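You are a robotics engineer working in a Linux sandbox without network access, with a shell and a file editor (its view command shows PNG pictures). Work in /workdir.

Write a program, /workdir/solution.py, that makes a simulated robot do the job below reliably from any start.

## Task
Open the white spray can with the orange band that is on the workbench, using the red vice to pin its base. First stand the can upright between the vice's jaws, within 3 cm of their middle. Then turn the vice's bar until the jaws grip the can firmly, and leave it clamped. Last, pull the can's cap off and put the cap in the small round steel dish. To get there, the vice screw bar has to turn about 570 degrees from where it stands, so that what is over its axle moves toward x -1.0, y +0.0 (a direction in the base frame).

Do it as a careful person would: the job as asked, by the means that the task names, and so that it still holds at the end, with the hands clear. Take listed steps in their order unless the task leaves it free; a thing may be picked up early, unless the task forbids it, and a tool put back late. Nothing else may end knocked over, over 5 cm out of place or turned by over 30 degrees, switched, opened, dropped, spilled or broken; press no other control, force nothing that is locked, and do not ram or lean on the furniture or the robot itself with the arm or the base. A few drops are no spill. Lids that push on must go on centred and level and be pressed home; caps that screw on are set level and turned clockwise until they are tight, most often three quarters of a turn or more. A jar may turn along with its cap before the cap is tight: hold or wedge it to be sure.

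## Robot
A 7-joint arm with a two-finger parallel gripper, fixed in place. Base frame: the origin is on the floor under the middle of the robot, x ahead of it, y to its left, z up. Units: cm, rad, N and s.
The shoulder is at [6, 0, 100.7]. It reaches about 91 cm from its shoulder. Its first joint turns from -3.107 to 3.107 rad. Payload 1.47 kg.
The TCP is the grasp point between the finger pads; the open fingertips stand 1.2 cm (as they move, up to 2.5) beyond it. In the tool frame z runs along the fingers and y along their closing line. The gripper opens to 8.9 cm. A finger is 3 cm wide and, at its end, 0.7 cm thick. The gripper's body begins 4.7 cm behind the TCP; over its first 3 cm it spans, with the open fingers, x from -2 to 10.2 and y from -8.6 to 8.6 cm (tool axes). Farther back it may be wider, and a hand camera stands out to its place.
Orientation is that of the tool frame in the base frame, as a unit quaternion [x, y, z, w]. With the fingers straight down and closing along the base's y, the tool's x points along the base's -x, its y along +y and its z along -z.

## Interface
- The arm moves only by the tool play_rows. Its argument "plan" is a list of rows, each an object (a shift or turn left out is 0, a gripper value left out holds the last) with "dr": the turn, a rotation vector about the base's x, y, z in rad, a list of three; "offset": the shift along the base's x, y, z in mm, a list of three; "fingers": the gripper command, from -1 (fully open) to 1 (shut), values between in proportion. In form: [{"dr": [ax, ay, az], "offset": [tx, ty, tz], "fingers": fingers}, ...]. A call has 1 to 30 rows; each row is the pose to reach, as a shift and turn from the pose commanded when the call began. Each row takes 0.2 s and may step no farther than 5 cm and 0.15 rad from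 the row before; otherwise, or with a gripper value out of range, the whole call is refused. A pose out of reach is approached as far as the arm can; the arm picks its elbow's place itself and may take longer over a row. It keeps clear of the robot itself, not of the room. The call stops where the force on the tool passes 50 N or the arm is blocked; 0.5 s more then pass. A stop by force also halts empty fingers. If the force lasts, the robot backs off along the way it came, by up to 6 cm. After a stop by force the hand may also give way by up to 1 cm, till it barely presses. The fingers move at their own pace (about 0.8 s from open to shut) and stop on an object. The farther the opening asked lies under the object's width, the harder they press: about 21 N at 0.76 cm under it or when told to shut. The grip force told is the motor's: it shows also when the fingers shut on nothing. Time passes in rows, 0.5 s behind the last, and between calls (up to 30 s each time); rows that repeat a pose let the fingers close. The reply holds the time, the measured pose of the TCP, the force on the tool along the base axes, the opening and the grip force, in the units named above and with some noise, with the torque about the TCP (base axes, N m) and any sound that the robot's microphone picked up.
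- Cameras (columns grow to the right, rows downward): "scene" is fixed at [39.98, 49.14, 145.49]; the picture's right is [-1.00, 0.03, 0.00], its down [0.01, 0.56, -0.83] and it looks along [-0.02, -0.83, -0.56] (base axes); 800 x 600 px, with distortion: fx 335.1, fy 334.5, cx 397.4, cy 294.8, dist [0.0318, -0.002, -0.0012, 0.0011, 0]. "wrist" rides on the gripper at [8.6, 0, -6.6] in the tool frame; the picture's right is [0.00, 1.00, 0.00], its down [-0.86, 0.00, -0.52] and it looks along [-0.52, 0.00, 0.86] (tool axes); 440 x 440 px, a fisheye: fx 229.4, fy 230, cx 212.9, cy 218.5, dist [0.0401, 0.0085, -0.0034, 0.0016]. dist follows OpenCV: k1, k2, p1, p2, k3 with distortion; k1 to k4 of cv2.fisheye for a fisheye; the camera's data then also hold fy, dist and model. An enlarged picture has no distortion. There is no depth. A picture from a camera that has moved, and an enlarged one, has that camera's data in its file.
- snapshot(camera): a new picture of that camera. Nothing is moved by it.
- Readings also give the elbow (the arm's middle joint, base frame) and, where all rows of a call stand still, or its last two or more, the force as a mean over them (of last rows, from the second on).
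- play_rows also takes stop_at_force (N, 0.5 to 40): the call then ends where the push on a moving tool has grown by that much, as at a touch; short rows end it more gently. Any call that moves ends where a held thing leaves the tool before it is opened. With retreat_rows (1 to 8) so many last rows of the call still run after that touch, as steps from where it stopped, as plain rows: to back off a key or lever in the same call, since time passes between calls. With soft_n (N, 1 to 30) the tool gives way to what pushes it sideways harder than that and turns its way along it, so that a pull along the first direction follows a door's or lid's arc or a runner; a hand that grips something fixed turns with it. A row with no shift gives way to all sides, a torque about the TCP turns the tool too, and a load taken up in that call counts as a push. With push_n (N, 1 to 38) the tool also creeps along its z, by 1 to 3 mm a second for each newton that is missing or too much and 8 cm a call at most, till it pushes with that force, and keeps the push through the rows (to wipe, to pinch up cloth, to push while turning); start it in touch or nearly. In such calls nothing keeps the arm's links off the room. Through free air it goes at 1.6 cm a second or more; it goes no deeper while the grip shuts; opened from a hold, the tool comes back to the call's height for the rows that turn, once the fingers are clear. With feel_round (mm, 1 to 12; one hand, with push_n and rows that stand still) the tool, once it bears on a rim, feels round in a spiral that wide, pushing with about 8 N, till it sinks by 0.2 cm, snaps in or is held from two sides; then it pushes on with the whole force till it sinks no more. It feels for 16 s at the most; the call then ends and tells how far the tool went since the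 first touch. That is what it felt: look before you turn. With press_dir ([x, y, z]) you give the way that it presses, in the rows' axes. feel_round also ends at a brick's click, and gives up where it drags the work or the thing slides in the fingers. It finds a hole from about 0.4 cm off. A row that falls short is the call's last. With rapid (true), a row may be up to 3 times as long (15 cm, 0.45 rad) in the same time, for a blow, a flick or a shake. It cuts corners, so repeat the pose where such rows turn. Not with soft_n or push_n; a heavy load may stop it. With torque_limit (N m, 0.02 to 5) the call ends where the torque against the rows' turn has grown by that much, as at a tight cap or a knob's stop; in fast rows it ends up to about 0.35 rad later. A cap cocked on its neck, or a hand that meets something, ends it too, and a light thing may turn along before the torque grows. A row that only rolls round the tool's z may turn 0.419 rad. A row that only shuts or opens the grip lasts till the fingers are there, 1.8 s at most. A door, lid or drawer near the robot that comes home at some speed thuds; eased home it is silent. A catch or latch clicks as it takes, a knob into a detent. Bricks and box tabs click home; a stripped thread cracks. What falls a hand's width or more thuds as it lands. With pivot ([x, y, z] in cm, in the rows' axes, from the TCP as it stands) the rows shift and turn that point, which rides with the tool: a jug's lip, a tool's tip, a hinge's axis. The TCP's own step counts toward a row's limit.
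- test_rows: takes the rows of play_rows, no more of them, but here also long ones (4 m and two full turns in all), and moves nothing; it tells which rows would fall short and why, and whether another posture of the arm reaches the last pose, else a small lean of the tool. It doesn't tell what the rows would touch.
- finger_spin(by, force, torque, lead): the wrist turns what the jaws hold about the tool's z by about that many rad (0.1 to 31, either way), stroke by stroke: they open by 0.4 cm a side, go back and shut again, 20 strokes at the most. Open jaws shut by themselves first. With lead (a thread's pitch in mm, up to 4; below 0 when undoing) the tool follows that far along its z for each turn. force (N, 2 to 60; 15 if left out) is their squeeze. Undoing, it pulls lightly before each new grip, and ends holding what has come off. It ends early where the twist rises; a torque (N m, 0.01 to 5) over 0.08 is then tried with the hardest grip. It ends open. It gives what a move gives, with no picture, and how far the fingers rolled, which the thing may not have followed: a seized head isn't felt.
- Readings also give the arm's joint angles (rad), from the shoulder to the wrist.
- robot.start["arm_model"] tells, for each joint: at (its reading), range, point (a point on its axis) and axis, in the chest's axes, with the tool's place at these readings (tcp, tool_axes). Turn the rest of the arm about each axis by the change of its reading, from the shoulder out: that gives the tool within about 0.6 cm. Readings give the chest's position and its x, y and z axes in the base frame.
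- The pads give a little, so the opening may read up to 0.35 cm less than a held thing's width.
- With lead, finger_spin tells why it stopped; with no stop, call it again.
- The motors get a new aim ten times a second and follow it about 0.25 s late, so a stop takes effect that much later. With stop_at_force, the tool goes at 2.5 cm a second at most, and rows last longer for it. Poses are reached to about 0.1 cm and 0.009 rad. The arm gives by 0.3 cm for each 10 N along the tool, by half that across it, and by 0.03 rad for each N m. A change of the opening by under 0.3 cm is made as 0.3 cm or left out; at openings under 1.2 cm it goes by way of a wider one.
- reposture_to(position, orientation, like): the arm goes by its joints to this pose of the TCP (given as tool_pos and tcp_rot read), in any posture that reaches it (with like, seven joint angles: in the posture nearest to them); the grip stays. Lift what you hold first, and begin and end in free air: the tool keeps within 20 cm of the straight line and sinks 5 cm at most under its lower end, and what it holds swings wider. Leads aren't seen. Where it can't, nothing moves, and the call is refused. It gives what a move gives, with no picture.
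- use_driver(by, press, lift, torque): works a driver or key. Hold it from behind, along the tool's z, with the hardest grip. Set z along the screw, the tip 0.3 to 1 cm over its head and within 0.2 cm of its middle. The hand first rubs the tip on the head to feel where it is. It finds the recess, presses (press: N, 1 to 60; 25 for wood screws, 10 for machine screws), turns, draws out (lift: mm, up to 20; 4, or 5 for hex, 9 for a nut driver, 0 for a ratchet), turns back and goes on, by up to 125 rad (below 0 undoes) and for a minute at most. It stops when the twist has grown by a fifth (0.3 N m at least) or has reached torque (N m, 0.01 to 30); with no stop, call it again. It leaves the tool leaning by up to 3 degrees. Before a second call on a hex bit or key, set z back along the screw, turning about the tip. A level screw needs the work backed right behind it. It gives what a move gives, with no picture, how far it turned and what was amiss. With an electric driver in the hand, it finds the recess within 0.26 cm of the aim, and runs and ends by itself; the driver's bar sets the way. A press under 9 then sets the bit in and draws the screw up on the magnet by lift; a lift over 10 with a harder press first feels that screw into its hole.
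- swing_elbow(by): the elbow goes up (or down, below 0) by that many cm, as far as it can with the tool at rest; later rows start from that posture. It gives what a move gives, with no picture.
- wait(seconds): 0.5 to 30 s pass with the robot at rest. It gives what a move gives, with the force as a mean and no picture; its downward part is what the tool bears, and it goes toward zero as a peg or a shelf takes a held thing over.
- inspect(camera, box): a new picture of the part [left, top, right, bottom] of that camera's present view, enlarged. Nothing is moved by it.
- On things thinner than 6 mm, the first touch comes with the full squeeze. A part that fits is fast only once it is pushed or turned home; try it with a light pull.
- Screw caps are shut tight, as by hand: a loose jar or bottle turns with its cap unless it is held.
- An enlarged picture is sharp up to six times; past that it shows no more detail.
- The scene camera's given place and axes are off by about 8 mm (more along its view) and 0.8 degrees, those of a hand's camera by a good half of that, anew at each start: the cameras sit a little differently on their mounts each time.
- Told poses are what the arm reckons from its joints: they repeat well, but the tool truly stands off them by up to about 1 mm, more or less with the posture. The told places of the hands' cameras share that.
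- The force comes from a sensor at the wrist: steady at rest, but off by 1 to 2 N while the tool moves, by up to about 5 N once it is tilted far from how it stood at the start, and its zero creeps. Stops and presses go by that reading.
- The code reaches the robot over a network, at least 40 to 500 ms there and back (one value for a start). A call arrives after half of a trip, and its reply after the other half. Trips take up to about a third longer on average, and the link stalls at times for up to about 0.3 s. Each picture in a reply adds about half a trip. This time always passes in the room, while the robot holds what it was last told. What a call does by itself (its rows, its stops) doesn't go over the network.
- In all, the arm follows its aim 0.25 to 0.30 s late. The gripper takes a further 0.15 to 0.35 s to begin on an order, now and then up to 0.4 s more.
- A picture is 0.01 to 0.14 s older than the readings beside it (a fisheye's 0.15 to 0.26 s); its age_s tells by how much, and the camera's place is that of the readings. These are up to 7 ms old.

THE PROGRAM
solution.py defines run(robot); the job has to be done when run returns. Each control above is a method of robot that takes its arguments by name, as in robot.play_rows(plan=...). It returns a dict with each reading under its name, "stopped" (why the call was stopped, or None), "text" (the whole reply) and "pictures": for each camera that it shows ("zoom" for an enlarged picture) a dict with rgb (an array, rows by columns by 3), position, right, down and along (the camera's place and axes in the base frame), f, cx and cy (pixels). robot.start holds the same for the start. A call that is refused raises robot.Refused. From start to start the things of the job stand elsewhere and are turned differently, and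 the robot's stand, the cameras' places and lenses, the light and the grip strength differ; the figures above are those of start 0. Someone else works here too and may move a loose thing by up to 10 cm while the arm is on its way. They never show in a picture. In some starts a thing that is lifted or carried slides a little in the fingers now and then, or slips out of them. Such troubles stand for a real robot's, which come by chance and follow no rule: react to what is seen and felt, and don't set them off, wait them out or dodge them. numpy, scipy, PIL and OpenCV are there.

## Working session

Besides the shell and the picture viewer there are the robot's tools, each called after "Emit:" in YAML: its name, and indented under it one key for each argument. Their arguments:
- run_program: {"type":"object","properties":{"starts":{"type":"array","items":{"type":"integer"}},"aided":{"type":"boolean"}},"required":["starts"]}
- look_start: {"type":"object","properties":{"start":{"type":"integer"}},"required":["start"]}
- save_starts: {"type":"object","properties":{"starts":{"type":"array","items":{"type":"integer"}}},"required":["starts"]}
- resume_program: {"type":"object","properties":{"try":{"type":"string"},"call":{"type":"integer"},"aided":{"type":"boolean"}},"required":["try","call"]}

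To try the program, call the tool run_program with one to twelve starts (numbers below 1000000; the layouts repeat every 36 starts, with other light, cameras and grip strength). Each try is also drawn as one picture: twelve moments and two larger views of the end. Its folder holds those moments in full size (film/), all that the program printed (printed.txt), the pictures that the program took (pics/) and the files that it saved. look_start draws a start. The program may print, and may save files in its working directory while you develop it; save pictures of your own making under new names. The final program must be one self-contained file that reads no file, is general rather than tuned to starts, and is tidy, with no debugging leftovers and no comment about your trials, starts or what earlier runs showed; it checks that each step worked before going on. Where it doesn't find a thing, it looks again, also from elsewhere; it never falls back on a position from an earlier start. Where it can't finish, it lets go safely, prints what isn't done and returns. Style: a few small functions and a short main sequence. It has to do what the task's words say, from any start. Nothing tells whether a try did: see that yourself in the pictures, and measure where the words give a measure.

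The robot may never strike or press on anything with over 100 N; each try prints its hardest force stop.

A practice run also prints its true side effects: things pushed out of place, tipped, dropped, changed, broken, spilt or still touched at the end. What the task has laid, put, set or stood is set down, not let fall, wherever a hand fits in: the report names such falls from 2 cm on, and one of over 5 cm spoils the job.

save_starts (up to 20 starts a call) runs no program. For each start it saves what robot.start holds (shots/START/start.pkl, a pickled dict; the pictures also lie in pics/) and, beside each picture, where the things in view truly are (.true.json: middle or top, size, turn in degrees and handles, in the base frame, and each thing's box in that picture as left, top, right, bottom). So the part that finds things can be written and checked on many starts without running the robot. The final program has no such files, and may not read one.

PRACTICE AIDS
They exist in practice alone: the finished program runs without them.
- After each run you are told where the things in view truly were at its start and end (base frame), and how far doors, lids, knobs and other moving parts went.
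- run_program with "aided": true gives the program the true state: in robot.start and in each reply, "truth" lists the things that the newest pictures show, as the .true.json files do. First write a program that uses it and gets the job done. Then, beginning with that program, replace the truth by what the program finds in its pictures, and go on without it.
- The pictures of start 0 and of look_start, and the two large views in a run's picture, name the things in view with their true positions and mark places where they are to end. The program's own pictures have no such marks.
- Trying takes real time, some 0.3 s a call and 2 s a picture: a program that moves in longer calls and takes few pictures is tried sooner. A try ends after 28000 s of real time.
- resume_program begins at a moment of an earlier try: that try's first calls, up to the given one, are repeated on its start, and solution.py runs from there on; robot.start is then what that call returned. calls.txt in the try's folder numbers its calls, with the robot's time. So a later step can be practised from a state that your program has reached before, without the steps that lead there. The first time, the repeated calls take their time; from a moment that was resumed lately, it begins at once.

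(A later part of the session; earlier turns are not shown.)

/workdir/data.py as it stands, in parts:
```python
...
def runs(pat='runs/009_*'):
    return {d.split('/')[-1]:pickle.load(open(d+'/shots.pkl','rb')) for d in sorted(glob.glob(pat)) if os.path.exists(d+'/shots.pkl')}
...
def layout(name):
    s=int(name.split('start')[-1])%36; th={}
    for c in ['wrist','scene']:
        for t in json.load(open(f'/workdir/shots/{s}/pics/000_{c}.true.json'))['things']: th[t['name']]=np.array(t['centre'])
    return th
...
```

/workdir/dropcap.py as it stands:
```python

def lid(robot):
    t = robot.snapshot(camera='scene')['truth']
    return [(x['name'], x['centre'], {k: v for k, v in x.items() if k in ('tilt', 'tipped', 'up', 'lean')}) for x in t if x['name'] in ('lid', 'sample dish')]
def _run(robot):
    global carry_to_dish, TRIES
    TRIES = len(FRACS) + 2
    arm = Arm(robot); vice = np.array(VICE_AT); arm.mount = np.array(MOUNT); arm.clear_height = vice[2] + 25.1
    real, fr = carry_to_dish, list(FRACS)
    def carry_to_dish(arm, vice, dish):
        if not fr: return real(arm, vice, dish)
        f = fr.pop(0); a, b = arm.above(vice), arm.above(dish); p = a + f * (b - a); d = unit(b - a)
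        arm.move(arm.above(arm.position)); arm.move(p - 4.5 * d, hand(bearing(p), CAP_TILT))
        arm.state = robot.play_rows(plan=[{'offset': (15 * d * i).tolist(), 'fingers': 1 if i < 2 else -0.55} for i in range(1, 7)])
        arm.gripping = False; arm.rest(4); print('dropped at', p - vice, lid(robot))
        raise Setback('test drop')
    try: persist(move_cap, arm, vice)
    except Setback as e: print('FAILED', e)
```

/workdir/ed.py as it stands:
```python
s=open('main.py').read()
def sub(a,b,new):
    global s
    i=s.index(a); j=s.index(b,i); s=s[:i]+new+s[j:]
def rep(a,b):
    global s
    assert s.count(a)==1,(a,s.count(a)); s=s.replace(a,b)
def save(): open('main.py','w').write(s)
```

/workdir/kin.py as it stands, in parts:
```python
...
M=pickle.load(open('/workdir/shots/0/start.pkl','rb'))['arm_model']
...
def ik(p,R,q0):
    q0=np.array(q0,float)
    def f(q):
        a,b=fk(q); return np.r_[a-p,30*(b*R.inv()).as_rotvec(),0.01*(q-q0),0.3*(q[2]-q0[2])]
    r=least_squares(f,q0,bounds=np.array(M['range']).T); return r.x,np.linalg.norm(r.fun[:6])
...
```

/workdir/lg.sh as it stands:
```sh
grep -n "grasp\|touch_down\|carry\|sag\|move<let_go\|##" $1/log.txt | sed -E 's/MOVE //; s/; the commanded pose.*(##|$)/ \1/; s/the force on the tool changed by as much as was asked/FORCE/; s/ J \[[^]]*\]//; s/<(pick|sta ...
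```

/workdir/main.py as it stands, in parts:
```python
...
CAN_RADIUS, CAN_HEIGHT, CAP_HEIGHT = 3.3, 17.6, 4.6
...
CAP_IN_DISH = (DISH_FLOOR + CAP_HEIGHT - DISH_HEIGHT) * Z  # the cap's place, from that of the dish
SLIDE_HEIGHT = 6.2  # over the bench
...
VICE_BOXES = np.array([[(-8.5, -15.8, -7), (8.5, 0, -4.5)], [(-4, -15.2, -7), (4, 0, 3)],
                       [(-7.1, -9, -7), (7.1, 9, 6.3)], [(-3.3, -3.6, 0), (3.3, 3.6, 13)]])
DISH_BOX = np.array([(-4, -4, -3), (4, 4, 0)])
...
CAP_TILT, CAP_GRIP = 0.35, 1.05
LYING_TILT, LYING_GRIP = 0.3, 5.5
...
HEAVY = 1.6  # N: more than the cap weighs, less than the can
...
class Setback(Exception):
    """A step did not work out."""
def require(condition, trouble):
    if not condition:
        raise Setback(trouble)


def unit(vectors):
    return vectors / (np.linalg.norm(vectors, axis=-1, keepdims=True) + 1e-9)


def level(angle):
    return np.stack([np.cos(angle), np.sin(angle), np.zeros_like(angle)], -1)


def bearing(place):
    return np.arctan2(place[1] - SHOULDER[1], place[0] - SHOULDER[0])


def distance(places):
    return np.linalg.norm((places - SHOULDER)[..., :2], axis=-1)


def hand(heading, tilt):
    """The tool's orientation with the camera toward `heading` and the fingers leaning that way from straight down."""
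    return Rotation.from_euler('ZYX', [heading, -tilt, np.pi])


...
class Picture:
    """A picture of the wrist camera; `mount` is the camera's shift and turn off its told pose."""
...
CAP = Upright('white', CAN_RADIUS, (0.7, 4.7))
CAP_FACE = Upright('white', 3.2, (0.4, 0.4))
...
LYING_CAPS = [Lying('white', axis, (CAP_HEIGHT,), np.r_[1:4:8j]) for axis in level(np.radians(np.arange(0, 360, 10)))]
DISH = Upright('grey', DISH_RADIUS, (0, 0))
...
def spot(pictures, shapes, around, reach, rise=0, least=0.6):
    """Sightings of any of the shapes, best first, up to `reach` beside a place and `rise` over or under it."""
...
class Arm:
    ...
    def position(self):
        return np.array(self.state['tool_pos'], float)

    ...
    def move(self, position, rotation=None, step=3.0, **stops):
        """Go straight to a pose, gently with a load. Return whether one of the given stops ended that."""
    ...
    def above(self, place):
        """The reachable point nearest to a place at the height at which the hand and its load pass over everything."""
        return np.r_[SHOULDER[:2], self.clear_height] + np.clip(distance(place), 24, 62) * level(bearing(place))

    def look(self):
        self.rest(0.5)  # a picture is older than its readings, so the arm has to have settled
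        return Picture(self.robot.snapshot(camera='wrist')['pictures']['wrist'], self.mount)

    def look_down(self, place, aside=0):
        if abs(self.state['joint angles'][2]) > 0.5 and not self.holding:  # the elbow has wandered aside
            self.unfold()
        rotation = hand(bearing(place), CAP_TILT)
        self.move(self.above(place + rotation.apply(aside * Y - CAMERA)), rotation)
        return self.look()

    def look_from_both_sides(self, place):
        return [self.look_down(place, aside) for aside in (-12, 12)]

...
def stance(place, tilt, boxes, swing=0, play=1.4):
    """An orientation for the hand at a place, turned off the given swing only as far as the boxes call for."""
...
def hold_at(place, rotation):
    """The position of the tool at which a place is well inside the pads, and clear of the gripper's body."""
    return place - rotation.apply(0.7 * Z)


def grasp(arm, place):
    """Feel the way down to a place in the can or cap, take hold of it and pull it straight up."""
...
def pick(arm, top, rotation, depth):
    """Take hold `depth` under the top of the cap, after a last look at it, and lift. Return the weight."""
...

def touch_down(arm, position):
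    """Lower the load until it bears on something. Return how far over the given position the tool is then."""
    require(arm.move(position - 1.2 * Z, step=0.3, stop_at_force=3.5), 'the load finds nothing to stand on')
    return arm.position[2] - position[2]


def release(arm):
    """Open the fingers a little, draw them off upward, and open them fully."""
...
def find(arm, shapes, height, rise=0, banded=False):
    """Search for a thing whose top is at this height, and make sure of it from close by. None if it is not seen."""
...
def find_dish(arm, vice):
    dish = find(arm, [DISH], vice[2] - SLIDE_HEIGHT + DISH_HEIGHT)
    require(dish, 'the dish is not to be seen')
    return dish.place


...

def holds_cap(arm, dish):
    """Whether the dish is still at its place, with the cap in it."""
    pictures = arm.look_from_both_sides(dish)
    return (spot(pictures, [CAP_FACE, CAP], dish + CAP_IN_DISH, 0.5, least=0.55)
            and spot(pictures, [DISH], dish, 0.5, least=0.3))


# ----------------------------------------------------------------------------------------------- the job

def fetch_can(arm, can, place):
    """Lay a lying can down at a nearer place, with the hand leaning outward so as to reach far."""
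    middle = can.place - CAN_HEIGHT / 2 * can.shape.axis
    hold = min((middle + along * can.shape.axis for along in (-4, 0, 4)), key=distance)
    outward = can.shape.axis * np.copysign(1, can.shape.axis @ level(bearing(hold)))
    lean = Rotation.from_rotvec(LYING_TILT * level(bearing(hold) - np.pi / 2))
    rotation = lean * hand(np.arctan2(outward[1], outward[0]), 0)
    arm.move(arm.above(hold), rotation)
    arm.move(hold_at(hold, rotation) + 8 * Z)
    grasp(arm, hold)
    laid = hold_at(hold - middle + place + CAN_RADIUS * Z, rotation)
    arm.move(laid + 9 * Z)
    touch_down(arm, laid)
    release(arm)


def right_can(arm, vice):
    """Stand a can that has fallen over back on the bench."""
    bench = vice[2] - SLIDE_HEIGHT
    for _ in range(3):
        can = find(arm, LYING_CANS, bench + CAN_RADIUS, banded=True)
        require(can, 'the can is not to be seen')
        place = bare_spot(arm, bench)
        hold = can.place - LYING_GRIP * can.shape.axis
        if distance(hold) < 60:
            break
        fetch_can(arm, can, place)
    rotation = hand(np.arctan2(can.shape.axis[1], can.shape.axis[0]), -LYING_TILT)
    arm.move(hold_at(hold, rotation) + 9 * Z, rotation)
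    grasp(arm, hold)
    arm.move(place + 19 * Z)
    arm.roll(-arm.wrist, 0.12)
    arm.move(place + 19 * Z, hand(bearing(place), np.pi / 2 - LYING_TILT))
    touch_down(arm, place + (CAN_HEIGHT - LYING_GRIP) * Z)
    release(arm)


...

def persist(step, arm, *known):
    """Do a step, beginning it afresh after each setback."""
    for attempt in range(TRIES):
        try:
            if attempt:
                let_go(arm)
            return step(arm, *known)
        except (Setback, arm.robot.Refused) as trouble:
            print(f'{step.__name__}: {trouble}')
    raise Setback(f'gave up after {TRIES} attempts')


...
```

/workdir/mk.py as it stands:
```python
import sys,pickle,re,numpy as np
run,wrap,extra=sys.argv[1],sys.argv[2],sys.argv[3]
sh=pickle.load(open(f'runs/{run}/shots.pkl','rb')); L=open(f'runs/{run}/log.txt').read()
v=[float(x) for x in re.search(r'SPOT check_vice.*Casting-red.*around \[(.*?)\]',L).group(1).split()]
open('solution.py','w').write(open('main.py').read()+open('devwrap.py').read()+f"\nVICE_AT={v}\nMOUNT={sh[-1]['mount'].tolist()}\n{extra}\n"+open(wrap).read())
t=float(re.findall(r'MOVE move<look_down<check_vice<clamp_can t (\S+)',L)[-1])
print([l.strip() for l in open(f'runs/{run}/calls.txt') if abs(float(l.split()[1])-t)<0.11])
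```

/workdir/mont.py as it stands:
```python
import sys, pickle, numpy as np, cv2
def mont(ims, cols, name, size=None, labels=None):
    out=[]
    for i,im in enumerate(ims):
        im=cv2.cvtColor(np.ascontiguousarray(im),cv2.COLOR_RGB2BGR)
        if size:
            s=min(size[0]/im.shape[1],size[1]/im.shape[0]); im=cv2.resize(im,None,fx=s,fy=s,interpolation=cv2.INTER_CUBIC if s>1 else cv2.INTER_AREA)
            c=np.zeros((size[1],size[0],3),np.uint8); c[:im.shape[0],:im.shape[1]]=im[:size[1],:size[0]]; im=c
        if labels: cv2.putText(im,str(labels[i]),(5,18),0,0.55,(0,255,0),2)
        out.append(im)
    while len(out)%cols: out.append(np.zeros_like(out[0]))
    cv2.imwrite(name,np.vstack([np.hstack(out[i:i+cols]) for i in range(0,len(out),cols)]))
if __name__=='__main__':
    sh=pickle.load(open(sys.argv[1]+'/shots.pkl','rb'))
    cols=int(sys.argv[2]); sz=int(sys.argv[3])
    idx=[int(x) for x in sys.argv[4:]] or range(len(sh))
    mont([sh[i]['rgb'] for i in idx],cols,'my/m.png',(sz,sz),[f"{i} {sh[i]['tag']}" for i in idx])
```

View /workdir/my/m.png

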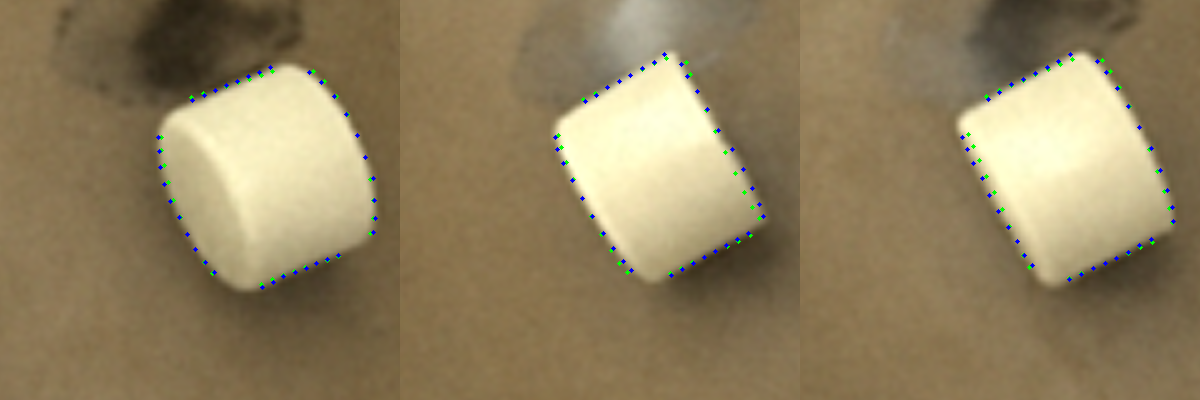

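```bash
cd /workdir && cat > t10.py <<'EOF'
from main import *
from data import runs,layout
import pickle,time
np.set_printoptions(precision=2,suppress=True,linewidth=200)
for k,sh in runs('runs/019_*').items():
    d=np.array(layout(k)['sample dish'][:2])
    o=[]
    for tag in ('both<find<find_dish','both<holds_cap'):
        P=[Picture(p,p['mount']) for p in sh if p['tag'].startswith(tag)][:2]
        r=spot(P,LYING_CAPS,np.r_[d,91.3],6,least=0.4); o.append(round(r[0].share,2) if r else 0)
        r=spot(P,[CAP],np.r_[d,95.7],6,3.1,least=0.4); o.append(round(r[0].share,2) if r else 0)
    print(k,*o)
sh=pickle.load(open('runs/021_start131/shots.pkl','rb'))
P=lambda *i:[Picture(sh[k],sh[k]['mount']) for k in i]
for i,g in ((68,(49,-14)),(75,(40.7,-12)),(78,(61.7,-16.7)),(52,(42,-52))):
    r=spot(P(i,i+1),LYING_CAPS,np.r_[g,91.3],12,least=0.4); print(i,[(round(s.share,2),s.place) for s in r[:2]])
EOF
python3 t10.py
```

```text
019_start119 0 0.42 0.69 0.67
019_start121 0 0 0.58 0.75
019_start122 0 0.44 0.72 0.69
019_start123 0 0 0.67 0.58
019_start124 0 0.42 0.78 0.69
019_start125 0 0 0.69 0.79
019_start126 0 0 0.64 0.75
019_start127 0 0 0.67 0.67
019_start128 0 0 0.75 0.71
019_start129 0.44 0.42 0.69 0.75
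019_start130 0 0.42 0.72 0.73
019_start131 0 0 0.67 0.6
68 [(np.float64(0.44), array([53.91, -9.1 , 91.3 ])), (np.float64(0.42), array([49.81, -9.15, 91.3 ]))]
75 []
78 []
52 []
```

```bash
cd /workdir && cat > e2.py <<'EOF'
from ed import *
sub('def holds_cap(', '# ----------------------------------------------------------------------------------------------- the job', '''def holds_cap(arm, dish):
    """Whether the dish is still at its place, with the cap standing or lying in it."""
    pictures = arm.look_from_both_sides(dish)
    cap = (spot(pictures, [CAP_FACE, CAP], dish + CAP_IN_DISH, 0.5, least=0.55)
           or spot(pictures, LYING_CAPS, dish + CAP_IN_DISH + (CAN_RADIUS - CAP_HEIGHT) * Z, 2, least=0.75))
    return cap and spot(pictures, [DISH], dish, 0.5, least=0.3)


''')
sub('def fetch_can(', 'def right_can(', '''def fetch_can(arm, can, place):
    """Lay a lying can down at a nearer place."""
    middle = can.place - CAN_HEIGHT / 2 * can.shape.axis
    hold = min((middle + along * can.shape.axis for along in (-4, 0, 4)), key=distance)
    pick_lying(arm, hold, can.shape.axis)
    laid = hold_at(hold - middle + place + CAN_RADIUS * Z, arm.rotation)
    arm.move(laid + 9 * Z)
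    touch_down(arm, laid)
    release(arm)


''')
rep('def touch_down(arm', '''def pick_lying(arm, place, axis):
    """Take hold of a lying can or cap at a place on its axis, with the hand leaning outward so as to reach far."""
    outward = axis * np.copysign(1, axis @ level(bearing(place)))
    lean = Rotation.from_rotvec(LYING_TILT * level(bearing(place) - np.pi / 2))
    rotation = lean * hand(np.arctan2(outward[1], outward[0]), 0)
    arm.move(arm.above(place), rotation)
    arm.move(hold_at(place, rotation) + 6 * Z)
    grasp(arm, place)


def touch_down(arm''')
sub('def carry_to_dish(', 'def persist(', '''def take_cap(arm, vice, dish, cap):
    """Pull the cap off the can or, if it is not seen there, pick it up from wherever it stands or lies."""
    bench = vice[2] - SLIDE_HEIGHT
    cap = cap or find(arm, [CAP], bench + CAP_HEIGHT + SLIDE_HEIGHT / 2, rise=SLIDE_HEIGHT / 2)
    if cap:
        rotation = stance(cap.place, CAP_TILT, [*(vice + VICE_BOXES), dish + DISH_BOX])
        require(pick(arm, cap.place, rotation, CAP_GRIP) < HEAVY, 'the can came along with the cap')
    else:
        cap = find(arm, LYING_CAPS, bench + CAN_RADIUS)
        require(cap, 'the cap is not to be seen')
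        pick_lying(arm, cap.place - CAP_HEIGHT / 2 * cap.shape.axis, cap.shape.axis)


def carry_to_dish(arm, vice, dish):
    """Bring the cap down behind the vice and on over the dish, even if that has been moved. Return the dish's place."""
    for _ in range(3):
        hover, rotation = dish + (CAP_HEIGHT + 2.5) * Z, stance(dish + CAP_IN_DISH, CAP_TILT, vice + VICE_BOXES)
        if arm.position[1] > vice[1] - 20:
            back = (vice - dish) * [1, 1, 0]
            behind_vice = hover + max(0, np.linalg.norm(back) - 24) * unit(back)
            arm.move(arm.above(arm.position))
            arm.move(arm.above(behind_vice), rotation)
            arm.move(behind_vice)
        arm.move(hover, rotation)
        seen = spot([arm.look()], [DISH], dish, 0.5, least=0.3)
        if seen and np.linalg.norm(seen[0].place - dish) < 0.7:
            arm.move(hold_at(seen[0].place + (CAP_HEIGHT + 1.4) * Z, rotation))
            return seen[0].place
        arm.move(arm.above(dish))
        dish = find_dish(arm, vice)
    raise Setback('the dish is not under the cap')


def move_cap(arm, vice):
    """Pull the cap off and put it in the dish."""
    dish = find_dish(arm, vice)
    on_can = spot([arm.look_down(vice)], [CAP], vice + (CAN_HEIGHT + 0.5) * Z, 2, rise=1)
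    if not on_can and holds_cap(arm, dish):
        return
    take_cap(arm, vice, dish, on_can[0] if on_can else None)
    dish = carry_to_dish(arm, vice, dish)
    seated = hold_at(dish + CAP_IN_DISH - CAP_GRIP * Z, arm.rotation)
    require(touch_down(arm, seated) < 2.2, 'the cap does not come to rest in the dish')
    release(arm)
    require(holds_cap(arm, dish), 'the cap is not in the dish')


''')
save()
EOF
python3 e2.py && python3 mk.py 021_start131 dropcap.py "FRACS=[]"
```

```text
['120 220.0 s play_rows']
```

Emit:
resume_program:
  try: "021_start131"
  call: 239
  aided: true

```text
start 131: the program ran to its end; ended at 607 s after 130 calls; force stops 0; side effects: none; picture: runs/022_start131/film.png
truly, at the start (base frame, cm): brake cleaner can middle [52.0, -43.0, 96.1], turned 0.0 degrees; vice jaw middle [52.0, -7.8, 95.0], slid to 7.2 (shut 0.0, open 8.0); vice screw bar middle [52.0, -0.3, 92.6], turned to 4320.0 degrees (shut 0.0, open 200.0); sample dish middle [42.1, -53.0, 89.1], turned 96.0 degrees
truly, at the end (base frame, cm): brake cleaner can middle [51.9, -11.7, 102.3], turned 27.0 degrees; vice jaw middle [52.0, -8.7, 95.0], slid to 6.26 (shut 0.0, open 8.0); vice screw bar middle [52.0, -1.2, 92.6], turned to 3753.1 degrees (shut 0.0, open 200.0); sample dish middle [42.0, -53.2, 89.1], turned 96.0 degrees; lid middle [71.8, -43.4, 91.3], turned 174.0 degrees; long ejector pin middle [85.2, -30.0, 88.7], turned -5.0 degrees; long ejector pin middle [89.8, -30.0, 88.7], turned -4.0 degrees; keys drawer middle [65.0, -39.4, 75.2], slid to 0.0 (shut 0.0, open 40.8); workshop rag middle [64.8, -71.2, 88.1], its own corners [[77.0, -60.9, 88.1], [55.3, -58.9, 88.1], [53.1, -80.8, 88.2], [74.8, -82.9, 88.2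]], 100% lying open
truly, parts that move: vice jaw slides from 0 (shut) to 80 (open) mm: 72 at the start, 62.6 to 72 on the way, 62.6 at the end; vice screw bar turns from 0 (shut) to 200 (open) degrees: 4320 at the start, 3753.1 to 4320 on the way, 3753.1 at the end; keys drawer slides from 0 (shut) to 408 (open) mm: 0 at the start, 0 to 0 on the way, 0 at the end; springs drawer slides from 0 (shut) to 408 (open) mm: 0 at the start, 0 to 0 on the way, 0 at the end; ultrasonic bath power button slides from 0 (shut) to 2 (open) mm: -0 at the start, -0 to -0 on the way, -0 at the end
move_cap: a pose is out of reach
move_cap: a pose is out of reach
FAILED gave up after 2 attempts
```

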